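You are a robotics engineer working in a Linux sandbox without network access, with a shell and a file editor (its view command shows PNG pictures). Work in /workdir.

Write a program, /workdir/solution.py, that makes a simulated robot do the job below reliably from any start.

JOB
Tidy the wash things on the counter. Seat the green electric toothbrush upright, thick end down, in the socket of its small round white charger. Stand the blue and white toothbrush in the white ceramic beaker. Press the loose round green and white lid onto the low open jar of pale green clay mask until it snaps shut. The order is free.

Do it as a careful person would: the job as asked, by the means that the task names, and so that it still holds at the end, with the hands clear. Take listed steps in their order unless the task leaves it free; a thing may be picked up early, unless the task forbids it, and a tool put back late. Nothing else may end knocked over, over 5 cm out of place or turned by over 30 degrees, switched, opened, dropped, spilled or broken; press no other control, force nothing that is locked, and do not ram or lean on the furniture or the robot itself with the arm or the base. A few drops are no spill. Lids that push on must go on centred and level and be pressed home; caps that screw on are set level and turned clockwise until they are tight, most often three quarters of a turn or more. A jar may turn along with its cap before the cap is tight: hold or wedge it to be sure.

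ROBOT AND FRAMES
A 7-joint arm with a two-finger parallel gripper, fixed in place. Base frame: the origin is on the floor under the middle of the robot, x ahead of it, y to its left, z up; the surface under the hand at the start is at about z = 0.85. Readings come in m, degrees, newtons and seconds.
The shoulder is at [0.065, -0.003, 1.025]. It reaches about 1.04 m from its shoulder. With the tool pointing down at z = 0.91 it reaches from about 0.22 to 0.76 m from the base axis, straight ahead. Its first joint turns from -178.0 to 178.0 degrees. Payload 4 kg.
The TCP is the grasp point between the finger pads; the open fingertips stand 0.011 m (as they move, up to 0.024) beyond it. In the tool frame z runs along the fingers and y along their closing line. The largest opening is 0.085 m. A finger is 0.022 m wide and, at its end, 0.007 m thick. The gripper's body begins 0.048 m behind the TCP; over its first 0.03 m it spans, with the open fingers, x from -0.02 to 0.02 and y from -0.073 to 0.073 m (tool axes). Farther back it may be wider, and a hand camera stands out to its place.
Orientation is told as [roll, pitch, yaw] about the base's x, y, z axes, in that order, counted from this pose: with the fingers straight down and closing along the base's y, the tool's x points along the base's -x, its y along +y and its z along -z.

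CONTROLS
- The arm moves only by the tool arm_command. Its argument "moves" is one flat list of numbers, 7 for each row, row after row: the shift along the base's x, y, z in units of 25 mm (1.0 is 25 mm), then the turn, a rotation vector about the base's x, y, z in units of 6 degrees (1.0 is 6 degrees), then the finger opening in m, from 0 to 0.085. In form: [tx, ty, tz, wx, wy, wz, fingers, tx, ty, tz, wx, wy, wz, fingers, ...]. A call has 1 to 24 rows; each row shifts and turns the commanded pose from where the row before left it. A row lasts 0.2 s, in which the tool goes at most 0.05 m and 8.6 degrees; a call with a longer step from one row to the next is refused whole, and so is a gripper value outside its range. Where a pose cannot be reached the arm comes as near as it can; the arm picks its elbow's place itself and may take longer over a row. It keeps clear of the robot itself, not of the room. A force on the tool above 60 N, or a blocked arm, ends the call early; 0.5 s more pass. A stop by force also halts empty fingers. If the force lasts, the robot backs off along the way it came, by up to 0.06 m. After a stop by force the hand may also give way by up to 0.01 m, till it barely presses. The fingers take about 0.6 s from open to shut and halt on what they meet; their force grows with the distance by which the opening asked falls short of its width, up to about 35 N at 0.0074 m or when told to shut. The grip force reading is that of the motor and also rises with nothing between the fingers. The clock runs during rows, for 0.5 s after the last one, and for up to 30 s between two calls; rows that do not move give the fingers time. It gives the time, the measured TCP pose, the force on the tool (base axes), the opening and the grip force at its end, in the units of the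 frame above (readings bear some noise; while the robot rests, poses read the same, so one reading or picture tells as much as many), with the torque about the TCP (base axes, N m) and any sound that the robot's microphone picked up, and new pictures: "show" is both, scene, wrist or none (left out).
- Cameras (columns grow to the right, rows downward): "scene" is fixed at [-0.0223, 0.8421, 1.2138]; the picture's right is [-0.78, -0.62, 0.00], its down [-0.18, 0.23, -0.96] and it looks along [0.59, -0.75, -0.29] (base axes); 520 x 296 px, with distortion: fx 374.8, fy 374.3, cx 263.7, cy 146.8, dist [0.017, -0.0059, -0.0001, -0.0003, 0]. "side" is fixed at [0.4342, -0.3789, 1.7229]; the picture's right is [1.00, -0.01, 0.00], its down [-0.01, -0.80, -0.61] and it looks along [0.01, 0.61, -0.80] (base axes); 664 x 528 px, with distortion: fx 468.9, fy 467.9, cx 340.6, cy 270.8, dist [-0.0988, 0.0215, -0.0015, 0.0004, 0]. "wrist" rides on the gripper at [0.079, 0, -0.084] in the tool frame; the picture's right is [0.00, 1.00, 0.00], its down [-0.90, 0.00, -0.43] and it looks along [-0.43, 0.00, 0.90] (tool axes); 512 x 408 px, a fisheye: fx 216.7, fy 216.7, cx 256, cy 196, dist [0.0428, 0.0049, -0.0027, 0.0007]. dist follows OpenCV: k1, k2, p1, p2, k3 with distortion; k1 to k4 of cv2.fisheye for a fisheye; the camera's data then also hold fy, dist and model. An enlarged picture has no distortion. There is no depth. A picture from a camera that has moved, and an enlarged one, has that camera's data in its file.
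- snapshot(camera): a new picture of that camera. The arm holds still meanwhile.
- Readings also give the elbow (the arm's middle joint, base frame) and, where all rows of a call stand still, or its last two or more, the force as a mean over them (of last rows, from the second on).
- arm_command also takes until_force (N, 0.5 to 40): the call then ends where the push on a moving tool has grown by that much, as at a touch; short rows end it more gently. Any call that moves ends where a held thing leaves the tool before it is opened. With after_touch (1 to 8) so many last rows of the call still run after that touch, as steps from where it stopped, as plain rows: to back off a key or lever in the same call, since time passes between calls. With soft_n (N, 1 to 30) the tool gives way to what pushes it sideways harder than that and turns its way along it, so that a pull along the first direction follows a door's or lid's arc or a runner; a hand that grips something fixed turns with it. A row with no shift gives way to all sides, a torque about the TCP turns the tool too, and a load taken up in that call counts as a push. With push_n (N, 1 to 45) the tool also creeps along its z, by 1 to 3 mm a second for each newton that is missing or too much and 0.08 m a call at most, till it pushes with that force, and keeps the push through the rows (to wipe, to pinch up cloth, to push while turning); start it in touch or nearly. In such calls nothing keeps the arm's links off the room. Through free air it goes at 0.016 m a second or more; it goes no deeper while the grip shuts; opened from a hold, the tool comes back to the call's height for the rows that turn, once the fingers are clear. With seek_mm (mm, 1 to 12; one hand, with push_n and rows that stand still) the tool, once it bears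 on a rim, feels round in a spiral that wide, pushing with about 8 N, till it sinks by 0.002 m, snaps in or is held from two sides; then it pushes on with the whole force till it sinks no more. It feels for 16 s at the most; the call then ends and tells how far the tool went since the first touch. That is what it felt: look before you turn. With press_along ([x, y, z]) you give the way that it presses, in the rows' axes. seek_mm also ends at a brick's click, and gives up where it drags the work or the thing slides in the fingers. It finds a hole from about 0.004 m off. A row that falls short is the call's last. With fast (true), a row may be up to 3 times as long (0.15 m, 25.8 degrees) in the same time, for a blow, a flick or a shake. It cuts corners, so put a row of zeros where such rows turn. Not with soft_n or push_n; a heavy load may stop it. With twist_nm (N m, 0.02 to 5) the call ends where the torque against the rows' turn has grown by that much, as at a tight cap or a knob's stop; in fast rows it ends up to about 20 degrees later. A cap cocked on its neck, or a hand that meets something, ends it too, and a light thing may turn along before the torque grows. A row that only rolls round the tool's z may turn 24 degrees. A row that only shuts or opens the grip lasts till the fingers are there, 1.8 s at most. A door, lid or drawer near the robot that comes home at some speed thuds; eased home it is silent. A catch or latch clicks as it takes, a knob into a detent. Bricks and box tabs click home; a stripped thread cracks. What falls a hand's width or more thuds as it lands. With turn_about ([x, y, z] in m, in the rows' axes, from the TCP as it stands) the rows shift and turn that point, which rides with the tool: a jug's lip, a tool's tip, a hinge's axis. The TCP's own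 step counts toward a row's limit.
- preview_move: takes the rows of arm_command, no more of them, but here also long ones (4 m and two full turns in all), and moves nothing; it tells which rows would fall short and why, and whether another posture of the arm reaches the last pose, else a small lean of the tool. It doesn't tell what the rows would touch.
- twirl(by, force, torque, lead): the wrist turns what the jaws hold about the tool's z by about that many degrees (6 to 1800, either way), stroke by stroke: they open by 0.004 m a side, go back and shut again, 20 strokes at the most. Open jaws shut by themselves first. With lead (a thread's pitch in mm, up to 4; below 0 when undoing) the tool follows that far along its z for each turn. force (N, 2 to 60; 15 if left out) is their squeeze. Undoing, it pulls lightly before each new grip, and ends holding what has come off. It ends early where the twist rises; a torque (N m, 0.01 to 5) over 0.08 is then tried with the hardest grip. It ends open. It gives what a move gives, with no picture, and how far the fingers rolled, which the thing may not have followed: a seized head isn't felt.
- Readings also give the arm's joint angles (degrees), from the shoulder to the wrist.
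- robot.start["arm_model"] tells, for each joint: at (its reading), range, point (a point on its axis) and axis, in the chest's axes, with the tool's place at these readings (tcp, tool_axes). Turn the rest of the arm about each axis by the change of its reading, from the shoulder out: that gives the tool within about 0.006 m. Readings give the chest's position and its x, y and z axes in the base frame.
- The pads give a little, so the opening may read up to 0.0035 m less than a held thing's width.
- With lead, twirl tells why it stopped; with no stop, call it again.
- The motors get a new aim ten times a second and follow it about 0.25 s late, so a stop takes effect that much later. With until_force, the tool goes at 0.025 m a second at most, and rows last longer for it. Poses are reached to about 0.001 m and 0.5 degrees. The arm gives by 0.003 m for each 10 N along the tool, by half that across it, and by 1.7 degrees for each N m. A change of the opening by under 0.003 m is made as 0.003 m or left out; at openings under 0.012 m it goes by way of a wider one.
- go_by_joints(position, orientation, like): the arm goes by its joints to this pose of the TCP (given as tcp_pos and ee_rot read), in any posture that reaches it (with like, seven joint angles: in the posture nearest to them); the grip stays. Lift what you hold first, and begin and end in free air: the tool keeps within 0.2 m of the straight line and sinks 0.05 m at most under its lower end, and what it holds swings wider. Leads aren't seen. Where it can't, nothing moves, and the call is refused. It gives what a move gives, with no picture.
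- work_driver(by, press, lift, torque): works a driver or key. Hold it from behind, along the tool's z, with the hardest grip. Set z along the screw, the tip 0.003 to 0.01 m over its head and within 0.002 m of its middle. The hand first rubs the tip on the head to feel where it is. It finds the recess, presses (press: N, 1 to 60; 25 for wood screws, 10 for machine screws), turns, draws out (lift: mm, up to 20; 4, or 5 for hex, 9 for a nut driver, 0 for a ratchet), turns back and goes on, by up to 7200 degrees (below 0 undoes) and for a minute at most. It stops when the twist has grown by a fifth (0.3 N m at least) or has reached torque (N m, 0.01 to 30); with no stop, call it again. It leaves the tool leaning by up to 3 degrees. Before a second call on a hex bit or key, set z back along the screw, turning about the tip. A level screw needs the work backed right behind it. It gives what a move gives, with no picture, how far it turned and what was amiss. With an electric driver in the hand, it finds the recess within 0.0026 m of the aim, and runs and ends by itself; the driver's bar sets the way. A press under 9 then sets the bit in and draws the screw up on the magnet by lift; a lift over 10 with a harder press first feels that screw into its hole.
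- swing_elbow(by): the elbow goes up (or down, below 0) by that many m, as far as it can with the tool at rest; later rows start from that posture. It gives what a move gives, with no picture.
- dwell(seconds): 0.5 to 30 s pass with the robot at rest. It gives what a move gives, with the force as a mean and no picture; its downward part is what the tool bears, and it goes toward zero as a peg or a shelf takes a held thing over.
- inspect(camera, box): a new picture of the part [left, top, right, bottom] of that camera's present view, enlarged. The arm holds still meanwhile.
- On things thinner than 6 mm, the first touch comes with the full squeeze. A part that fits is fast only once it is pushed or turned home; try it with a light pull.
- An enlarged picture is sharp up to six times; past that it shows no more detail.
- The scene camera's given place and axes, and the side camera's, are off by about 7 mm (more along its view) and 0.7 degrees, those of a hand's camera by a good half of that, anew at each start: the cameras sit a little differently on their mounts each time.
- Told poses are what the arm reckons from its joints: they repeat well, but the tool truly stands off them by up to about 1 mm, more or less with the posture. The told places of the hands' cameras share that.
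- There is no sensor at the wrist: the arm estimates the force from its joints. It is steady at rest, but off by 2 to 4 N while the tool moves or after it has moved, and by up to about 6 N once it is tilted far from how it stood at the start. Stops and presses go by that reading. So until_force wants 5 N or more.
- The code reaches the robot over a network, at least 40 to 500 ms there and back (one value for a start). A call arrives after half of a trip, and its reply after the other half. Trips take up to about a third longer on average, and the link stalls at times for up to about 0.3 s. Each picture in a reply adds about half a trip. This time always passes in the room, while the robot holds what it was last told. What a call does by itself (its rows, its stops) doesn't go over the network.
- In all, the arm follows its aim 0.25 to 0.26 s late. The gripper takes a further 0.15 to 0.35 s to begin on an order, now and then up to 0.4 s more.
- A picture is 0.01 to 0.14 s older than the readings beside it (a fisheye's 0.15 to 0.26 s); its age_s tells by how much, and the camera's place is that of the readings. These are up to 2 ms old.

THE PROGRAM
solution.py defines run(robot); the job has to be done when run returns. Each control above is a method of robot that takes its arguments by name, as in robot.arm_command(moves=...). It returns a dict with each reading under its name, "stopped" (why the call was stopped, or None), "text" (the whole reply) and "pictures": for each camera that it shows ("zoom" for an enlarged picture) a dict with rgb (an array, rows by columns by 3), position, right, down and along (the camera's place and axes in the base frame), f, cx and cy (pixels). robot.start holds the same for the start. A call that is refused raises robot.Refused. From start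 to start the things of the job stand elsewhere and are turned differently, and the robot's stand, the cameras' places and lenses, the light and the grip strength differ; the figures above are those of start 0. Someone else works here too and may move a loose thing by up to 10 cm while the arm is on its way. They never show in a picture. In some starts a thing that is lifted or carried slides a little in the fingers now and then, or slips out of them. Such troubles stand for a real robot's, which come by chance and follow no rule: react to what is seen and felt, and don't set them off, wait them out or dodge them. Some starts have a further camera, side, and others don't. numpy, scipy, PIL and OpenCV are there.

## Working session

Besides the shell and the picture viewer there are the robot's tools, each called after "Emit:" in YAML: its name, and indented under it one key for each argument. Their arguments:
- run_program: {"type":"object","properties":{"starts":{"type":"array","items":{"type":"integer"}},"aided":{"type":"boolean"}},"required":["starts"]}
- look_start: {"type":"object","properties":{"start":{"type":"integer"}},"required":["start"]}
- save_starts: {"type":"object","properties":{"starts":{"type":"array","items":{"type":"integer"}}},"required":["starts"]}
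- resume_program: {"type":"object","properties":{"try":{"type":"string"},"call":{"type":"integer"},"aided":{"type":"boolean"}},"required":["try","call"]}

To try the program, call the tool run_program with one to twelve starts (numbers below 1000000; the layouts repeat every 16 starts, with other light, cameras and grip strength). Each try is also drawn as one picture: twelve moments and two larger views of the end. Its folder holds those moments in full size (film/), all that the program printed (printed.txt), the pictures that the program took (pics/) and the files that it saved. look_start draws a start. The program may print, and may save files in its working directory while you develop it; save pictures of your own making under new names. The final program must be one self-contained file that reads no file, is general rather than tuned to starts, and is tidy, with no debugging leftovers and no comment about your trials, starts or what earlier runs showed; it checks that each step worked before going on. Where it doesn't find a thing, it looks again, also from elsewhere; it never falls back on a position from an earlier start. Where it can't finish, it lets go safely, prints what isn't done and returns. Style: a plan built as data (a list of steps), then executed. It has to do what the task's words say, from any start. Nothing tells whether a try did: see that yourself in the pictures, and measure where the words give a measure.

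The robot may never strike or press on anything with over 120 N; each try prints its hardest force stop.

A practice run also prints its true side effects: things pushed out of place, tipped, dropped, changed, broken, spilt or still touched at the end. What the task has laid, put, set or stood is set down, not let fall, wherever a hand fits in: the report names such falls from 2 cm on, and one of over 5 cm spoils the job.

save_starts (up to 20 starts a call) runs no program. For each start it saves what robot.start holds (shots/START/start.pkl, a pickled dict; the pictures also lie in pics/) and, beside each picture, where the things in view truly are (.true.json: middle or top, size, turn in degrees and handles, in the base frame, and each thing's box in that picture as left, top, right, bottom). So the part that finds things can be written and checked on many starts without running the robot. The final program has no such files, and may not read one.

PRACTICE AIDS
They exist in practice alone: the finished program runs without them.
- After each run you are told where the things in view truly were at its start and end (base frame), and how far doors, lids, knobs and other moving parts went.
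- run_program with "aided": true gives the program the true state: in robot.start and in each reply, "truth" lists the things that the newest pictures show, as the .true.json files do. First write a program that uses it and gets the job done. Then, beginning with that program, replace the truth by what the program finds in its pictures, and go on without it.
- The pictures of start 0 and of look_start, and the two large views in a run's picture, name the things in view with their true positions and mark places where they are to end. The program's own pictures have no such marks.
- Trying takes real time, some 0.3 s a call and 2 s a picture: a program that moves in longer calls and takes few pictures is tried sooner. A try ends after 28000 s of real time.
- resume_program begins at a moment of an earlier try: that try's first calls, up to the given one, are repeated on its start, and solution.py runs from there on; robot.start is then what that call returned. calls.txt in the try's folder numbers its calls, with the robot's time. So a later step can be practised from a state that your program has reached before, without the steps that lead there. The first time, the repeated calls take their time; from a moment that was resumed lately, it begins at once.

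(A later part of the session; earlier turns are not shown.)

View /workdir/dev/v/side0.png

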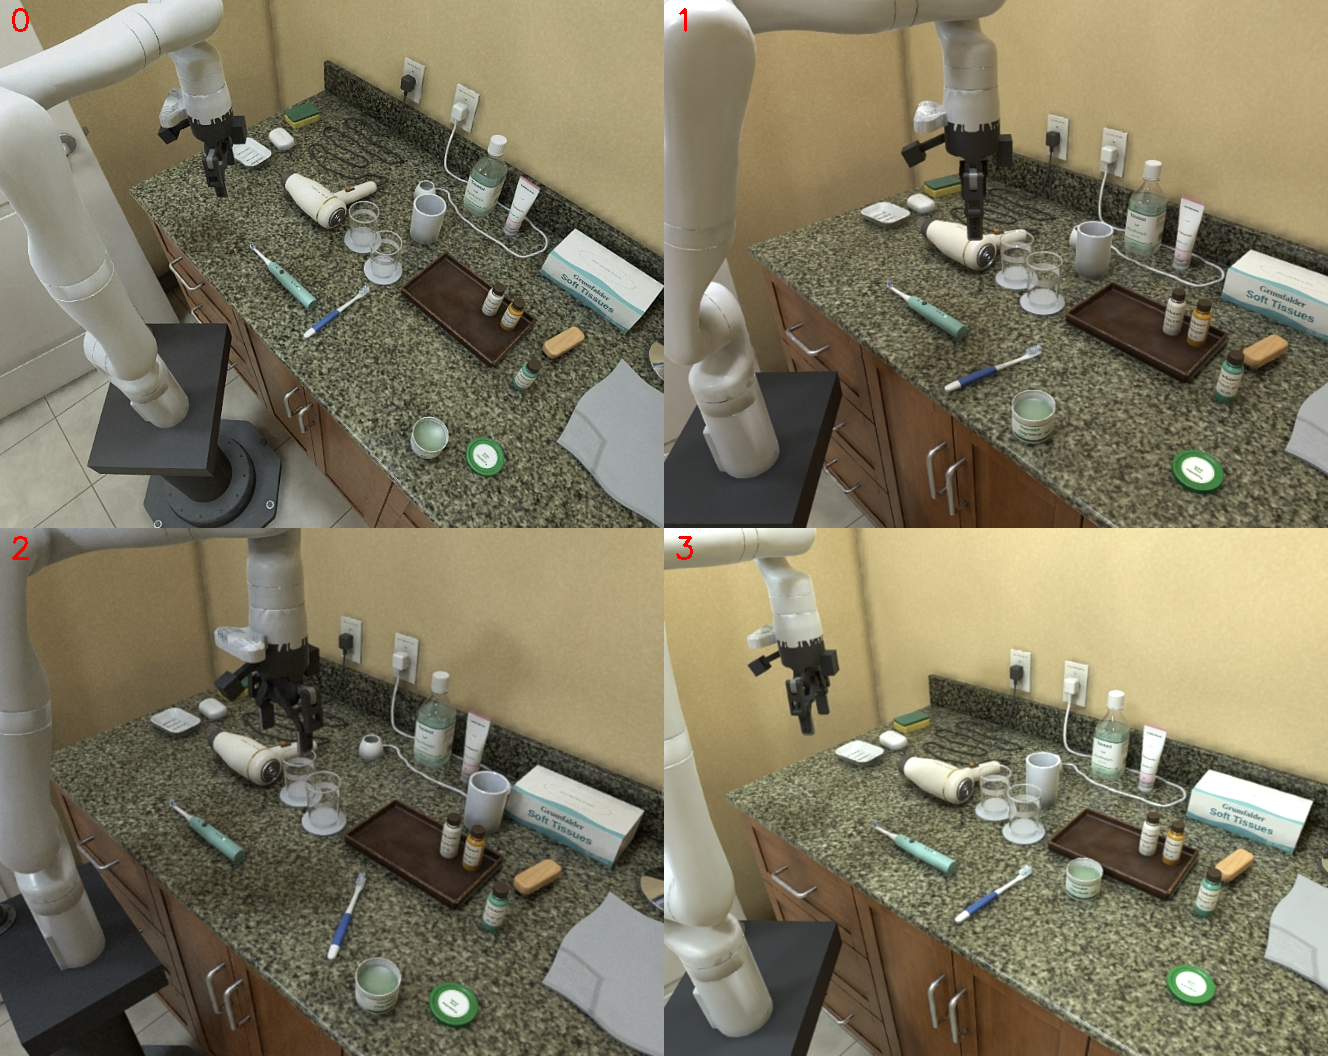

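View /workdir/dev/v/side1.png

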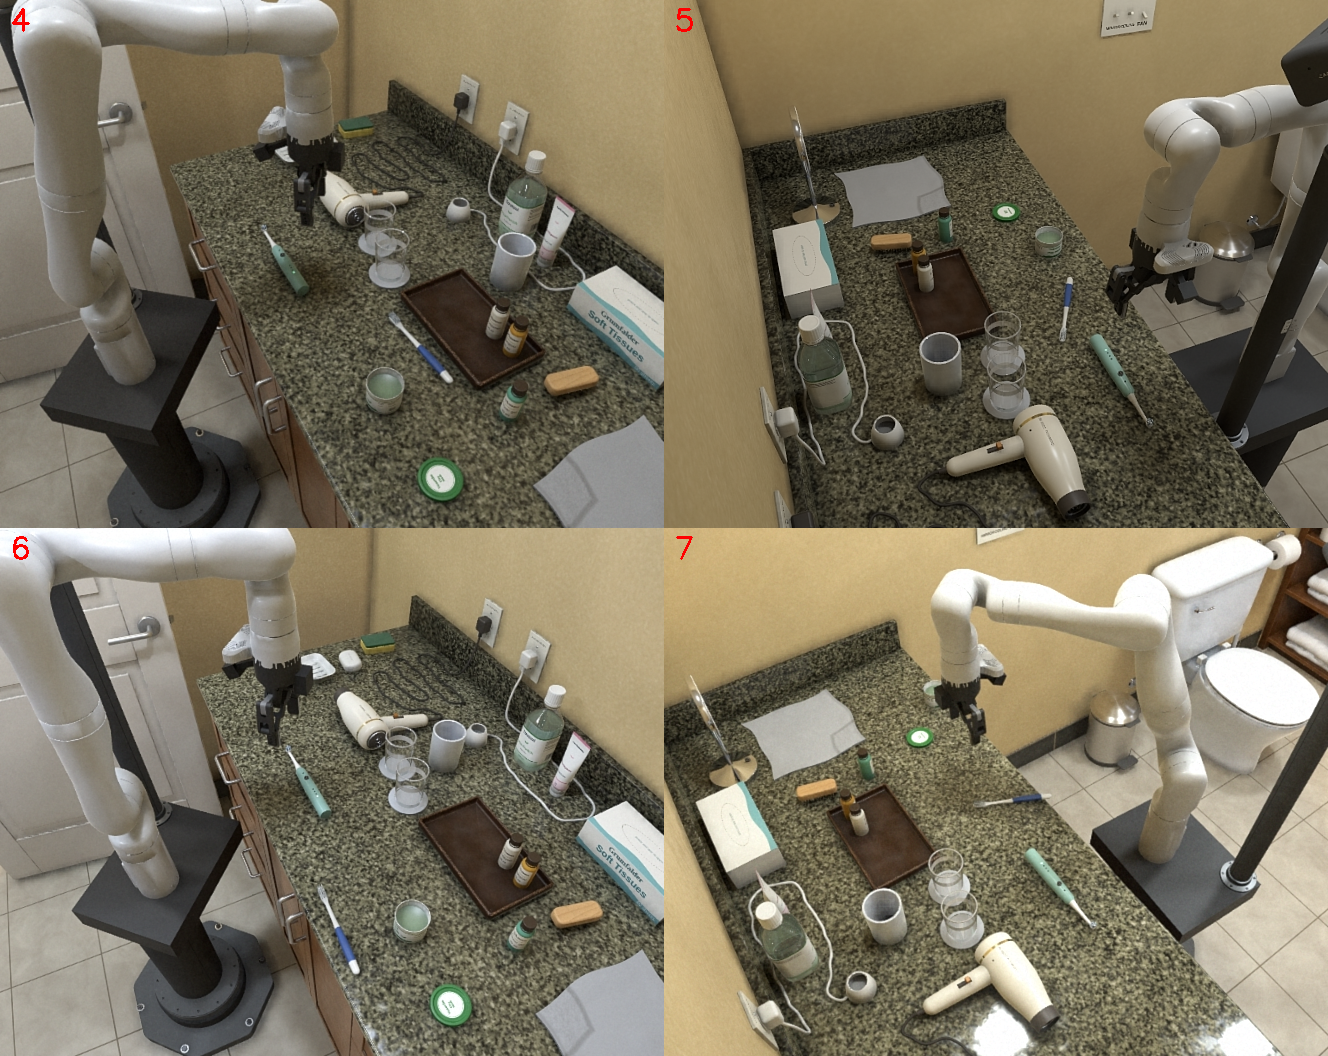

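View /workdir/dev/v/side2.png

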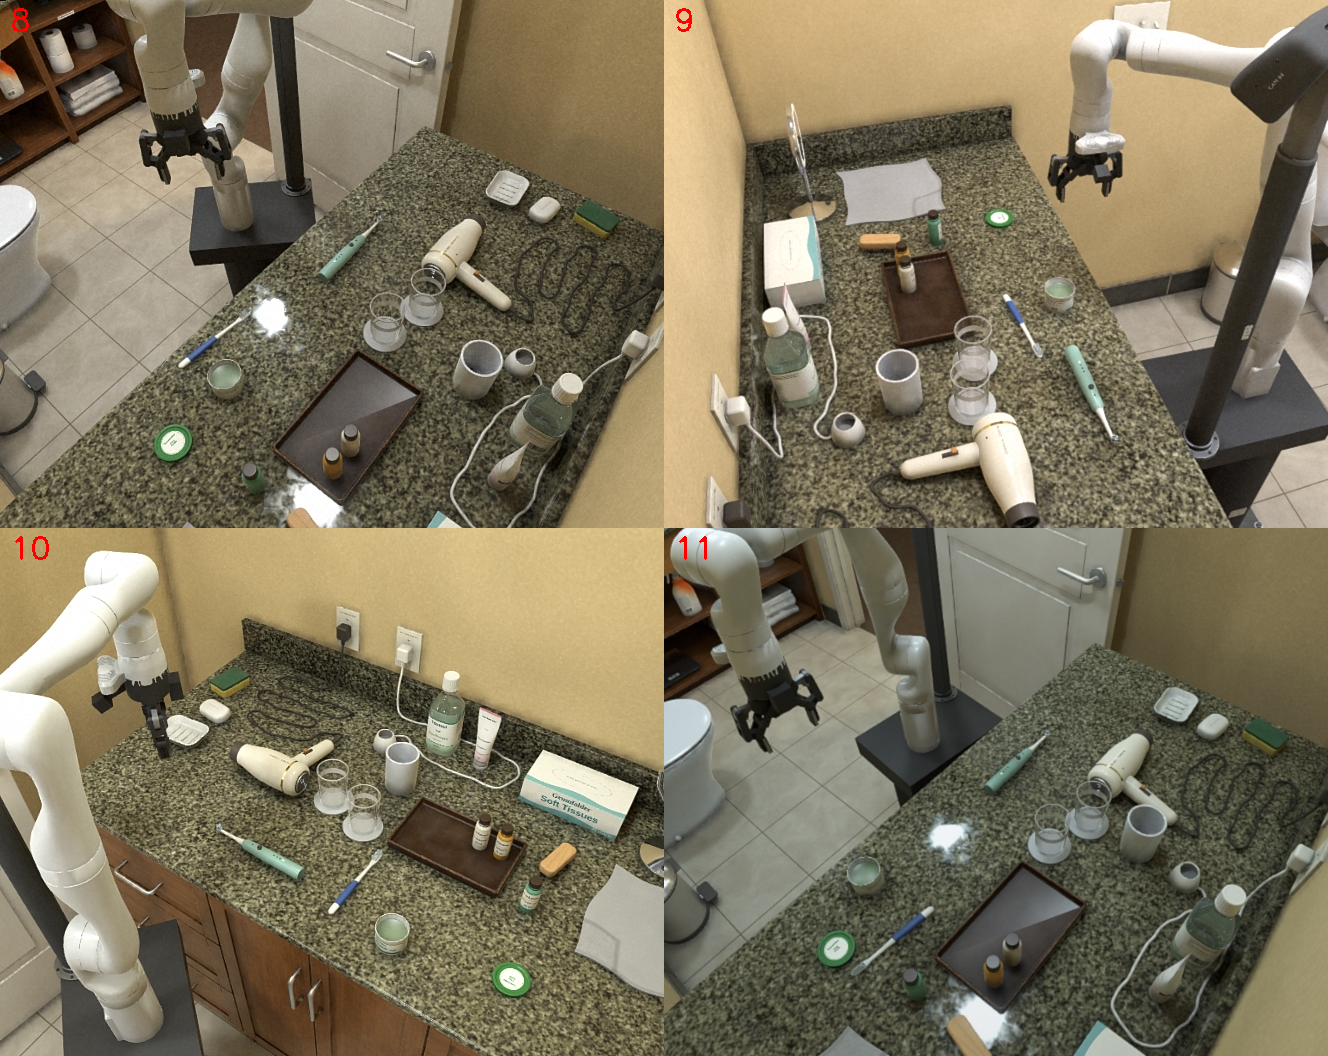

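View /workdir/dev/v/side3.png

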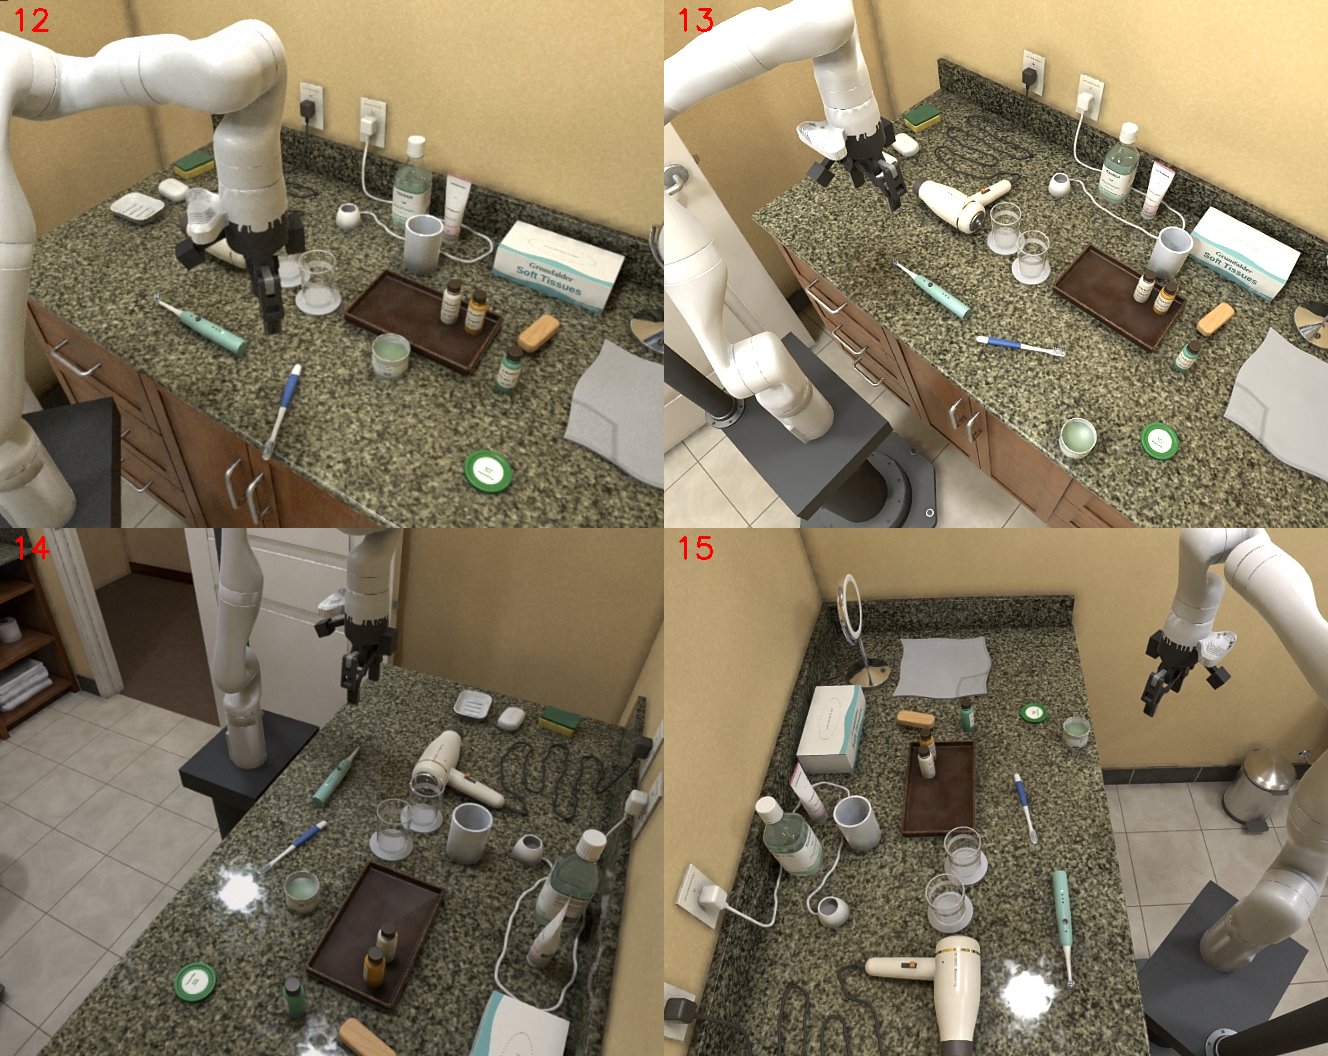

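```bash
cd /workdir; python3 -c "
import pickle,cv2,numpy as np,json
for cam,n,w in (('scene',12,3),('wrist',9,3)):
    ims=[]
    for i in range(n):
        d=pickle.load(open(f'shots/{i}/start.pkl','rb'))
        im=d['pictures'][cam]['rgb'][:,:,::-1].copy()
        cv2.putText(im,str(i),(10,30),0,1,(0,0,255),2)
        ims.append(im)
    cv2.imwrite(f'dev/v/{cam}.png',np.vstack([np.hstack(ims[j:j+w]) for j in range(0,n,w)]))
"
```

```text
(no output)
```

View /workdir/dev/v/scene.png

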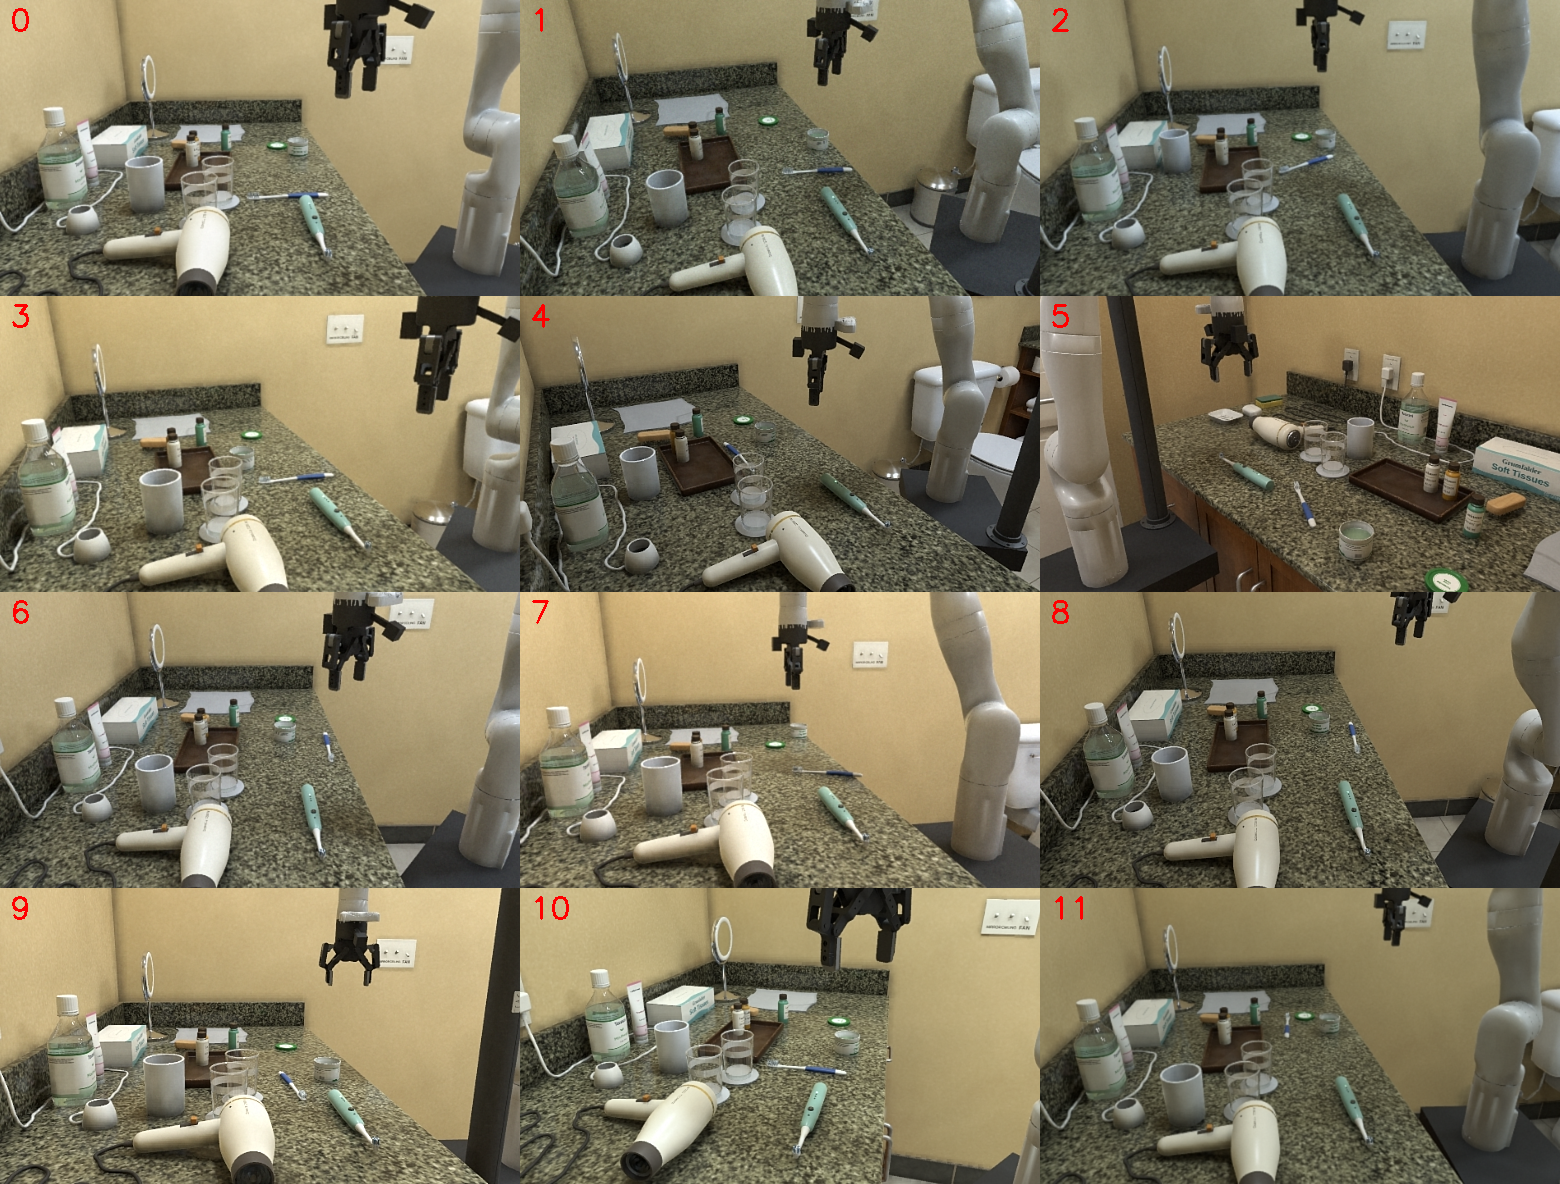

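View /workdir/dev/v/wrist.png

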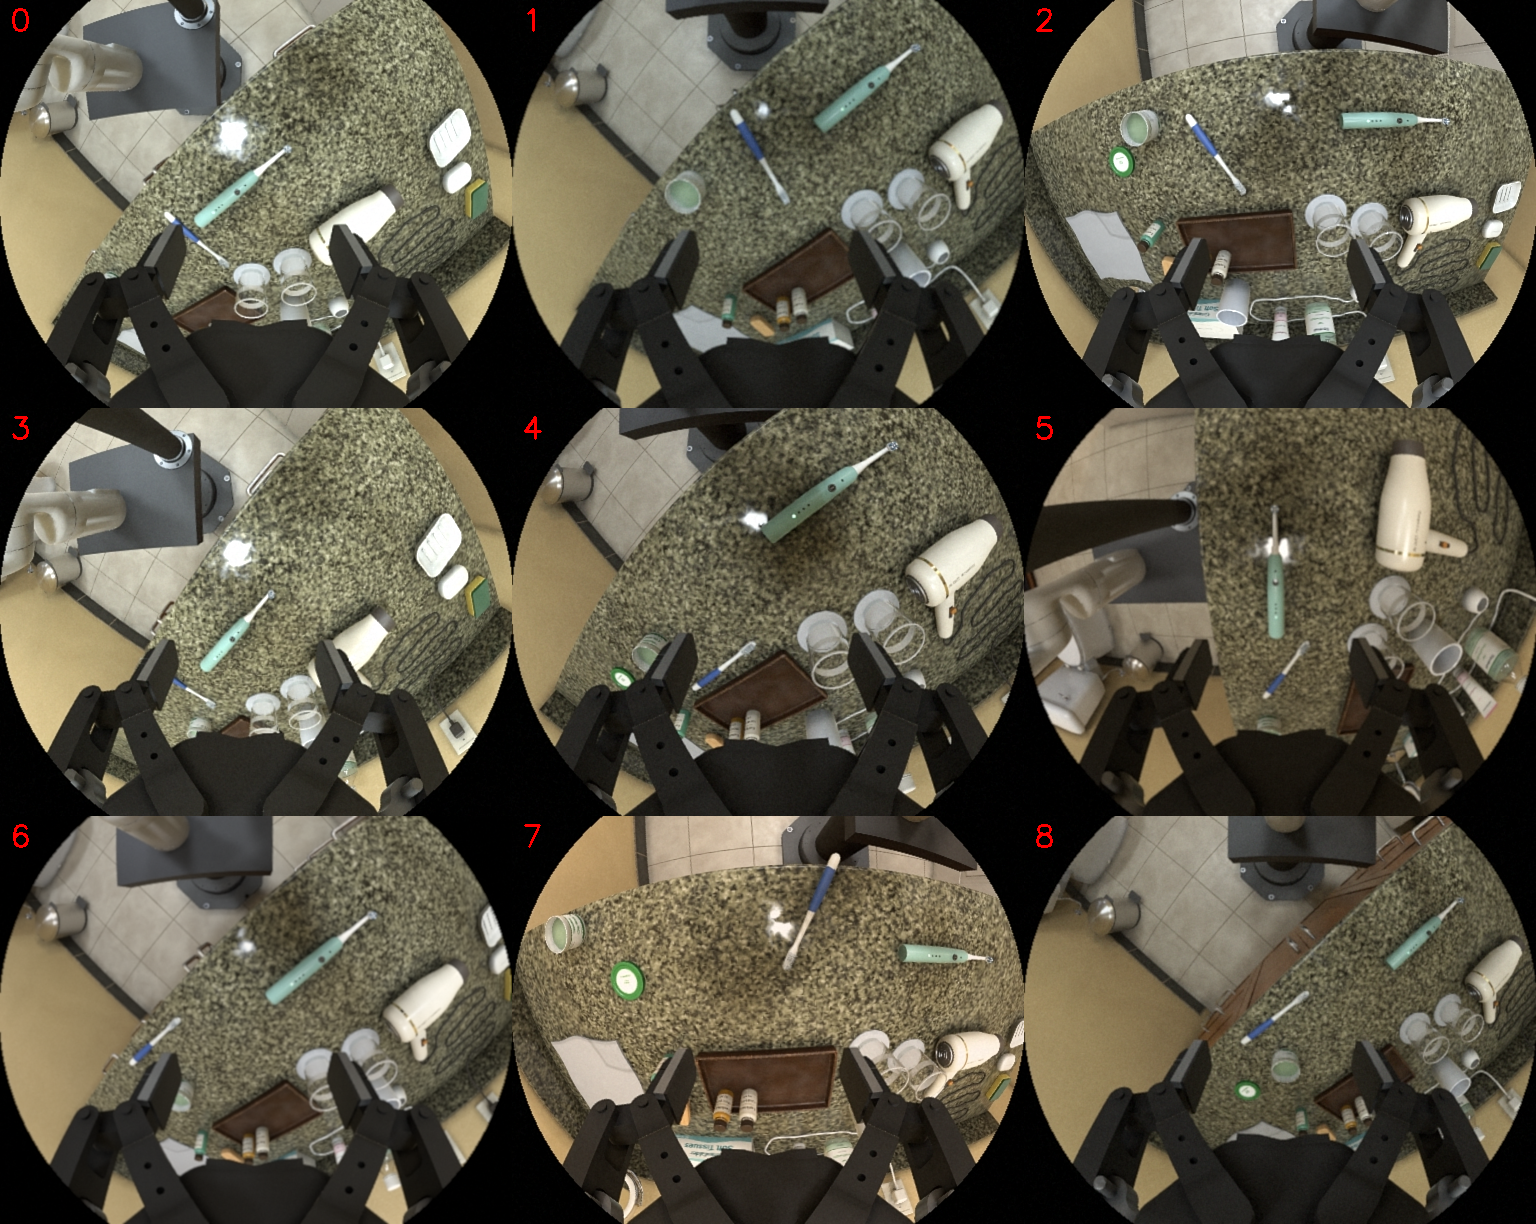

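```bash
cd /workdir; cat > dev/xlib.py <<'EOF'
import numpy as np, pickle, cv2, time
from scipy.spatial.transform import Rotation as Rot
R0=np.diag([-1.,1,-1])
def rot_of(r): return Rot.from_euler('xyz',r['ee_rot'],degrees=True).as_matrix()@R0
def tool(yaw,lean=0):
    # lean>0: tool z leans toward +x_tool (camera side)
    return Rot.from_euler('z',yaw,degrees=True).as_matrix()@R0@Rot.from_euler('y',lean,degrees=True).as_matrix()
class X:
    def __init__(s,robot):
        s.robot=robot; s.r=robot.start; s.grip=0.085; s.log=[]
    def go(s,p,R=None,grip=None,step=0.04,deg=8,show=None,**kw):
        p0=np.array(s.r['tcp_pos']);Ra=rot_of(s.r)
        if R is None:R=Ra
        if grip is not None:s.grip=grip
        d=np.array(p)-p0; w=Rot.from_matrix(R@Ra.T).as_rotvec(degrees=True)
        n=int(max(1,np.ceil(np.linalg.norm(d)/step),np.ceil(np.linalg.norm(w)/deg)))
        row=list(d/n/0.025)+list(w/n/6)+[s.grip]
        while n>0:
            k=min(n,24);n-=k
            a=dict(kw)
            if show and n==0:a['show']=show
            s.r=s.robot.arm_command(moves=[float(v) for v in row*k],**a)
            if s.r['stopped']: print('STOP',s.r['stopped']);break
        return s.r
    def keep(s,name,r):
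        s.log.append((name,{k:v for k,v in r.items()}))
        return r
    def save(s): pickle.dump(s.log,open('log.pkl','wb'))
def project(pic,P):
    q=(np.atleast_2d(P)-pic['position'])@np.array([pic['right'],pic['down'],pic['along']]).T
    if pic.get('model')=='fisheye':
        r=np.hypot(q[:,0],q[:,1]);t=np.arctan2(r,q[:,2]);k=pic['dist']
        td=t*(1+k[0]*t**2+k[1]*t**4+k[2]*t**6+k[3]*t**8)
        x,y=q[:,0]*td/r,q[:,1]*td/r
    else:
        x,y=q[:,0]/q[:,2],q[:,1]/q[:,2]
        if 'dist' in pic:
            k=pic['dist'];r2=x*x+y*y;s=1+k[0]*r2+k[1]*r2*r2
            x,y=x*s+2*k[2]*x*y+k[3]*(r2+2*x*x),y*s+k[2]*(r2+2*y*y)+2*k[3]*x*y
    return np.c_[pic['f']*x+pic['cx'],pic.get('fy',pic['f'])*y+pic['cy']]
def box(pic,P,h):
    u,v=project(pic,P)[0]; H,W=pic['rgb'].shape[:2]
    return [int(max(0,u-h)),int(max(0,v-h)),int(min(W,u+h)),int(min(H,v+h))]
EOF
cat > dev/x1.py <<'EOF'
def run(robot):
    x=X(robot)
    S=robot.start['pictures']
    print(robot.start.get('truth'))
    def zoom(name,cam,P,h,pic=None):
        t=time.time()
        r=robot.inspect(camera=cam,box=box(pic or S[cam],P,h))
        x.keep(name,r); print(name,r['text'],list(r.keys()),{k:(v if k!='rgb' else v.shape) for k,v in r['pictures']['zoom'].items()},time.time()-t)
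    p=np.array([0.25,0.45,1.08])
    sc=S['scene']['position']; a=np.degrees(np.arctan2(p[1]-sc[1],p[0]-sc[0]))
    r=x.go(p,tool(a+90)); print(r['text'])
    zoom('grip_side','scene',p+[0,0,0.1],100)
    r=x.go(p,tool(a),grip=0.03); print(r['text'])
    zoom('grip_front','scene',p+[0,0,0.1],100)
    def look(name,P,yaw,lean,dist,h):
        R=tool(yaw,lean)
        al=R@np.array([-0.2,0,0.98])
        cam=np.array(P)-dist*al
        r=x.go(cam-R@np.array([0.079,0,-0.084]),R,grip=0.085,show='wrist'); x.keep(name+'_w',r)
        print(r['text'])
        zoom(name,'wrist',P,h,r['pictures']['wrist'])
    look('ebrush',[0.303,0.274,0.864],42,12,0.25,110)
    look('brush',[0.434,0.176,0.858],-48,12,0.25,100)
    look('jar',[0.596,-0.112,0.88],0,-20,0.2,60)
    look('lid',[0.69,-0.14,0.855],0,-10,0.2,70)
    x.go([0.5,0.1,1.15],tool(20))
    look('beaker',[0.651,0.403,0.93],35,-15,0.25,70)
    look('charger',[0.669,0.54,0.88],40,-25,0.25,40)
    x.save()
EOF
cat dev/xlib.py dev/x1.py > solution.py
```

```text
(no output)
```

Emit:
run_program:
  starts: [0]
  aided: true

```text
start 0: the program ran to its end; ended at 33 s after 17 calls; force stops 0; side effects: none; picture: runs/002_start0/film.png
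truly, at the start (base frame, m): electric toothbrush middle [0.303, 0.274, 0.864], turned -138.0 degrees; charging cup top [0.669, 0.54, 0.863], turned 132.0 degrees; toothbrush middle [0.434, 0.176, 0.858], turned 42.0 degrees; brush mug top [0.651, 0.403, 0.857], turned 89.0 degrees; clay mask jar middle [0.596, -0.112, 0.875], turned -136.0 degrees; hair dryer middle [0.419, 0.547, 0.888], turned 132.0 degrees; tumbler middle [0.497, 0.387, 0.903], turned 132.0 degrees; hair dryer switch middle [0.462, 0.513, 0.904], slid to 0.0 (shut 0.0, open 0.016); tumbler middle [0.541, 0.292, 0.903], turned 132.0 degrees; coaster middle [0.497, 0.387, 0.852], turned 132.0 degrees; coaster middle [0.541, 0.292, 0.852], turned 132.0 degrees
truly, at the end (base frame, m): electric toothbrush middle [0.303, 0.274, 0.864], turned -138.0 degrees; charging cup top [0.669, 0.54, 0.863], turned 132.0 degrees; toothbrush middle [0.434, 0.176, 0.858], turned 42.0 degrees; brush mug top [0.651, 0.403, 0.857], turned 89.0 degrees; clay mask jar middle [0.596, -0.112, 0.875], turned -136.0 degrees; lid middle [0.808, 0.503, 1.051], turned -48.0 degrees; toothbrush charger middle [0.669, 0.54, 0.87], turned 132.0 degrees; toothbrush beaker middle [0.651, 0.403, 0.903], turned 89.0 degrees; charger plug middle [0.758, 0.673, 1.03], turned -48.0 degrees; mouthwash bottle middle [0.808, 0.503, 0.956], turned -48.0 degrees; hair dryer switch middle [0.462, 0.513, 0.904], slid to 0.0 (shut 0.0, open 0.016); tumbler middle [0.497, 0.387, 0.903], turned 132.0 degrees; charger cord middle [0.818, 0.496, 0.865]; coaster middle [0.497, 0.387, 0.852], turned 132.0 degrees; hair dryer middle [0.419, 0.547, 0.888], turned 132.0 degrees; tumbler middle [0.541, 0.292, 0.903], turned 132.0 degrees
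truly, parts that move: hair dryer switch slides from 0 (shut) to 16 (open) mm: 0 at the start, 0 to 0 on the way, 0 at the end; top left drawer slides from 0 (shut) to 420 (open) mm: 0 at the start, 0 to 0 on the way, 0 at the end; toothbrush key slides from 0 (shut) to 2 (open) mm: -0 at the start, -0 to -0 on the way, -0 at the end; top right drawer slides from 0 (shut) to 420 (open) mm: 0 at the start, 0 to 0 on the way, 0 at the end
 21.2
tcp_pos: [0.7094, -0.1397, 0.9719]
ee_rot: [0.1, -10.0, 0.1]
force: [1.1, -0.5, 1.3]
torque: [-0.03, 0.22, 0.07]
grip_width: 0.0848
grip_force: 0.1
joint angles: [-29.7, 52.3, -46.2, 50.9, 35.5, 77.8, 175.6]
elbow: [0.3429, -0.1699, 1.2859]
joints allow a turn about the tool's z of: [360.0, 0.0]
chest position: [-0.0001, 0.0, 1.0248]
chest axes: [[1.0, 0.0, 0.0], [0.0, 1.0, 0.0], [0.0, 0.0, 1.0]]
lid 3.19 times; it has an f, cx and cy of its own ['stopped', 'text', '3.19 times; it has an f, cx and cy of its own', 'truth', 'pictures'] {'position': array([ 0.617 , -0.1403,  1.0401]), 'right': array([-0.0024,  1.    , -0.    ]), 'down': array([0.8123, 0.002 , 0.5833]), 'along': array([ 0.5833,  0.0013, -0.8123]), 'f': 691.5, 'cx': 259.7, 'cy': 456.4, 'age_s': 0.183, 'rgb': (512, 512, 3)} 1.3708858489990234
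t: 28.8
tcp_pos: [0.6408, 0.3958, 1.0908]
ee_rot: [0.0, -14.5, 35.0]
force: [1.4, -0.8, -1.1]
torque: [0.01, 0.16, 0.19]
grip_width: 0.0848
grip_force: 0.0
joint angles: [27.6, 54.7, -46.7, 18.9, 41.5, 97.0, 173.1]
elbow: [0.3649, 0.1511, 1.2721]
joints allow a turn about the tool's z of: [350.0, 0.0]
chest position: [-0.0001, 0.0001, 1.0248]
chest axes: [[1.0, 0.0001, 0.0], [-0.0001, 1.0, 0.0], [0.0, 0.0, 1.0]]
beaker 3.21 times; it has an f, cx and cy of its own ['stopped', 'text', '3.21 times; it has an f, cx and cy of its own', 'truth', 'pictures'] {'position': array([0.5615, 0.3389, 1.1528]), 'right': array([-5.729e-01,  8.196e-01, -3.000e-04]), 'down': array([0.6265, 0.4382, 0.6446]), 'along': array([ 0.5284,  0.3691, -0.7646]), 'f': 694.7, 'cx': 255.8, 'cy': 449.3, 'age_s': 0.198, 'rgb': (512, 512, 3)} 1.4168486595153809
t: 31.6
tcp_pos: [0.6368, 0.5126, 1.0398]
ee_rot: [0.0, -25.2, 39.9]
force: [1.0, 0.6, 0.0]
torque: [-0.2, 0.0, -0.12]
grip_width: 0.0852
grip_force: 0.1
joint angles: [30.9, 56.4, -48.6, 32.3, 45.9, 75.6, 164.7]
elbow: [0.3619, 0.1719, 1.2611]
joints allow a turn about the tool's z of: [350.0, -10.0]
chest position: [-0.0001, 0.0, 1.0248]
chest axes: [[1.0, 0.0001, 0.0], [-0.0001, 1.0, 0.0], [0.0, 0.0, 1.0]]
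charger 5.90 times; it has an f, cx and cy of its own ['stopped', 'text', '5.90 times; it has an f, cx and cy of its own', 'truth', 'pictures'] {'position': array([0.5553, 0.4435, 1.0816]), 'right': array([-6.418e-01,  7.669e-01,  7.000e-04]), 'down': array([0.4858, 0.4058, 0.7742]), 'along': array([ 0.5934,  0.4973, -0.633 ]), 'f': 1279.6, 'cx': 255.8, 'cy': 600.6, 'age_s': 0.189, 'rgb': (512, 512, 3)} 1.0121674537658691
```

```bash
cd /workdir; ls runs/002_start0 runs/002_start0/*/ | head -70; cat runs/002_start0/calls.txt | cut -c1-150 | head -8; grep -v '^chest\|^elbow\|^torque\|^force\|^grip_' runs/002_start0/printed.txt | cut -c1-420 | sed -n 2,40p; python3 -c "
import pickle,cv2,numpy as np
L=dict(pickle.load(open('runs/002_start0/log.pkl','rb')))
def g(n): 
    im=L[n]['pictures']['zoom']['rgb'][:,:,::-1]; print(n,im.shape); return cv2.resize(im,(512,int(512*im.shape[0]/im.shape[1])))
def pad(im): return np.pad(im[:512],((0,max(0,512-im.shape[0])),(0,0),(0,0)))
cv2.imwrite('dev/v/a.png',np.vstack([np.hstack([pad(g(n)) for n in ('ebrush','brush','jar')]),np.hstack([pad(g(n)) for n in ('lid','beaker','charger')])]))
cv2.imwrite('dev/v/b.png',np.hstack([pad(g(n)) for n in ('grip_side','grip_front')]))
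"
```

```text
runs/002_start0:
calls.txt
film
film.png
log.pkl
pics
printed.txt
solution.py

runs/002_start0/film/:
00_0s.png
01_0s.png
02_6s.png
03_6s.png
04_15s.png
05_15s.png
06_21s.png
07_21s.png
08_29s.png
09_29s.png
10_33s.png
11_33s.png

runs/002_start0/pics/:
000_scene.json
000_scene.png
000_side.json
000_side.png
000_wrist.json
000_wrist.png
002_zoom.json
002_zoom.png
005_zoom.json
005_zoom.png
006_wrist.json
006_wrist.png
007_zoom.json
007_zoom.png
008_wrist.json
008_wrist.png
010_zoom.json
010_zoom.png
011_wrist.json
011_wrist.png
012_zoom.json
012_zoom.png
013_wrist.json
013_wrist.png
015_zoom.json
015_zoom.png
017_wrist.json
017_wrist.png
019_zoom.json
019_zoom.png
020_wrist.json
020_wrist.png
021_zoom.json
021_zoom.png
1 2.0 s arm_command
2 2.5 s inspect
3 6.1 s arm_command
4 6.6 s inspect
5 10.4 s arm_command
6 11.0 s inspect
7 14.6 s arm_command
8 15.2 s inspect
t: 2.0
tcp_pos: [0.2496, 0.45, 1.0798]
ee_rot: [0.0, 0.0, 34.9]
joint angles: [61.4, 25.0, -9.4, 68.5, 4.0, 86.8, 144.7]
joints allow a turn about the tool's z of: [360.0, -40.0]
t: 6.1
tcp_pos: [0.2494, 0.4501, 1.0795]
ee_rot: [-0.2, 0.0, -55.4]
joint angles: [73.2, 24.5, 10.5, 69.1, -4.5, 86.9, 61.2]
joints allow a turn about the tool's z of: [280.0, -130.0]
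t: 10.4
tcp_pos: [0.35, 0.3152, 1.016]
ee_rot: [0.5, 12.0, 42.1]
joint angles: [41.0, 27.1, -8.4, 78.2, 1.9, 86.9, 172.8]
joints allow a turn about the tool's z of: [360.0, -50.0]
ebrush 1.75 times; it has an f, cx and cy of its own ['stopped', 'text', '1.75 times; it has an f, cx and cy of its own', 'truth', 'pictures'] {'position': array([0.3065, 0.2738, 1.114 ]), 'right': array([-0.6667,  0.7454,  0.0063]), 'down': array([0.7258, 0.6473, 0.2331]), 'along': array([ 0.1698,  0.16  , -0.9724]), 'f': 379.6, 'cx': 258.6, 'cy': 392.7, 'age_s': 0.198, 'rgb': (512, 512, 3)} 1.1596078872680664
t: 14.6
tcp_pos: [0.4752, 0.1297, 1.01]
ee_rot: [-0.3, 12.0, -48.0]
joint angles: [20.5, 23.7, 15.6, 85.0, -15.9, 80.0, 130.2]
joints allow a turn about the tool's z of: [340.0, -50.0]
brush 2.01 times; it has an f, cx and cy of its own ['stopped', 'text', '2.01 times; it has an f, cx and cy of its own', 'truth', 'pictures'] {'position': array([0.4347, 0.1741, 1.1081]), 'right': array([ 0.7413,  0.6712, -0.005 ]), 'down': array([ 0.6536, -0.7199,  0.2336]), 'along': array([ 0.1531, -0.1765, -0.9724]), 'f': 436.6, 'cx': 252.9, 'cy': 403.2, 'age_s': 0.194, 'rgb': (512, 512, 3)} 1.3244383335113525
t: 18.6
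tcp_pos: [0.5941, -0.112, 0.999]
ee_rot: [0.2, -20.0, -0.2]
joint angles: [-43.6, 27.8, -43.4, 90.9, 21.5, 49.4, 175.5]
joints allow a turn about the tool's z of: [360.0, -30.0]
jar 3.83 times; it has an f, cx and cy of its own ['stopped', 'text', '3.83 times; it has an f, cx and cy of its own', 'truth', 'pictures'] {'position': array([ 0.4917, -0.1122,  1.0506]), 'right': array([0.0019, 1.    , 0.0018]), 'down': array([ 0.7013, -0.0026,  0.7129]), 'along': array([ 7.129e-01, -1.000e-04, -7.013e-01]), 'f': 829.3, 'cx': 255.8, 'cy': 487.5, 'age_s': 0.174, 'rgb': (512, 512, 3)} 1.1892402172088
t: 21.2
tcp_pos: [0.7094, -0.1397, 0.9719]
ee_rot: [0.1, -10.0, 0.1]
joint angles: [-29.7, 52.3, -46.2, 50.9, 35.5, 77.8, 175.6]
joints allow a turn about the tool's z of: [360.0, 0.0]
lid 3.19 times; it has an f, cx and cy of its own ['stopped', 'text', '3.19 times; it has an f, cx and cy of its own', 'truth', 'pictures'] {'position': array([ 0.617 , -0.1403,  1.0401]), 'right': array([-0.0024,  1.    , -0.    ]), 'down': array([0.8123, 0.002 , 0.5833]), 'along': array([ 0.5833,  0.0013, -0.8123]), 'f': 691.5, 'cx': 259.7, 'cy': 456.4, 'age_s': 0.183, 'rgb': (512, 512, 3)} 1.3708858489990234
t: 28.8
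tcp_pos: [0.6408, 0.3958, 1.0908]
ee_rot: [0.0, -14.5, 35.0]
joint angles: [27.6, 54.7, -46.7, 18.9, 41.5, 97.0, 173.1]
joints allow a turn about the tool's z of: [350.0, 0.0]
ebrush (512, 512, 3)
brush (512, 512, 3)
jar (512, 512, 3)
lid (512, 512, 3)
beaker (512, 512, 3)
charger (512, 512, 3)
grip_side (295, 520, 3)
grip_front (295, 520, 3)
```

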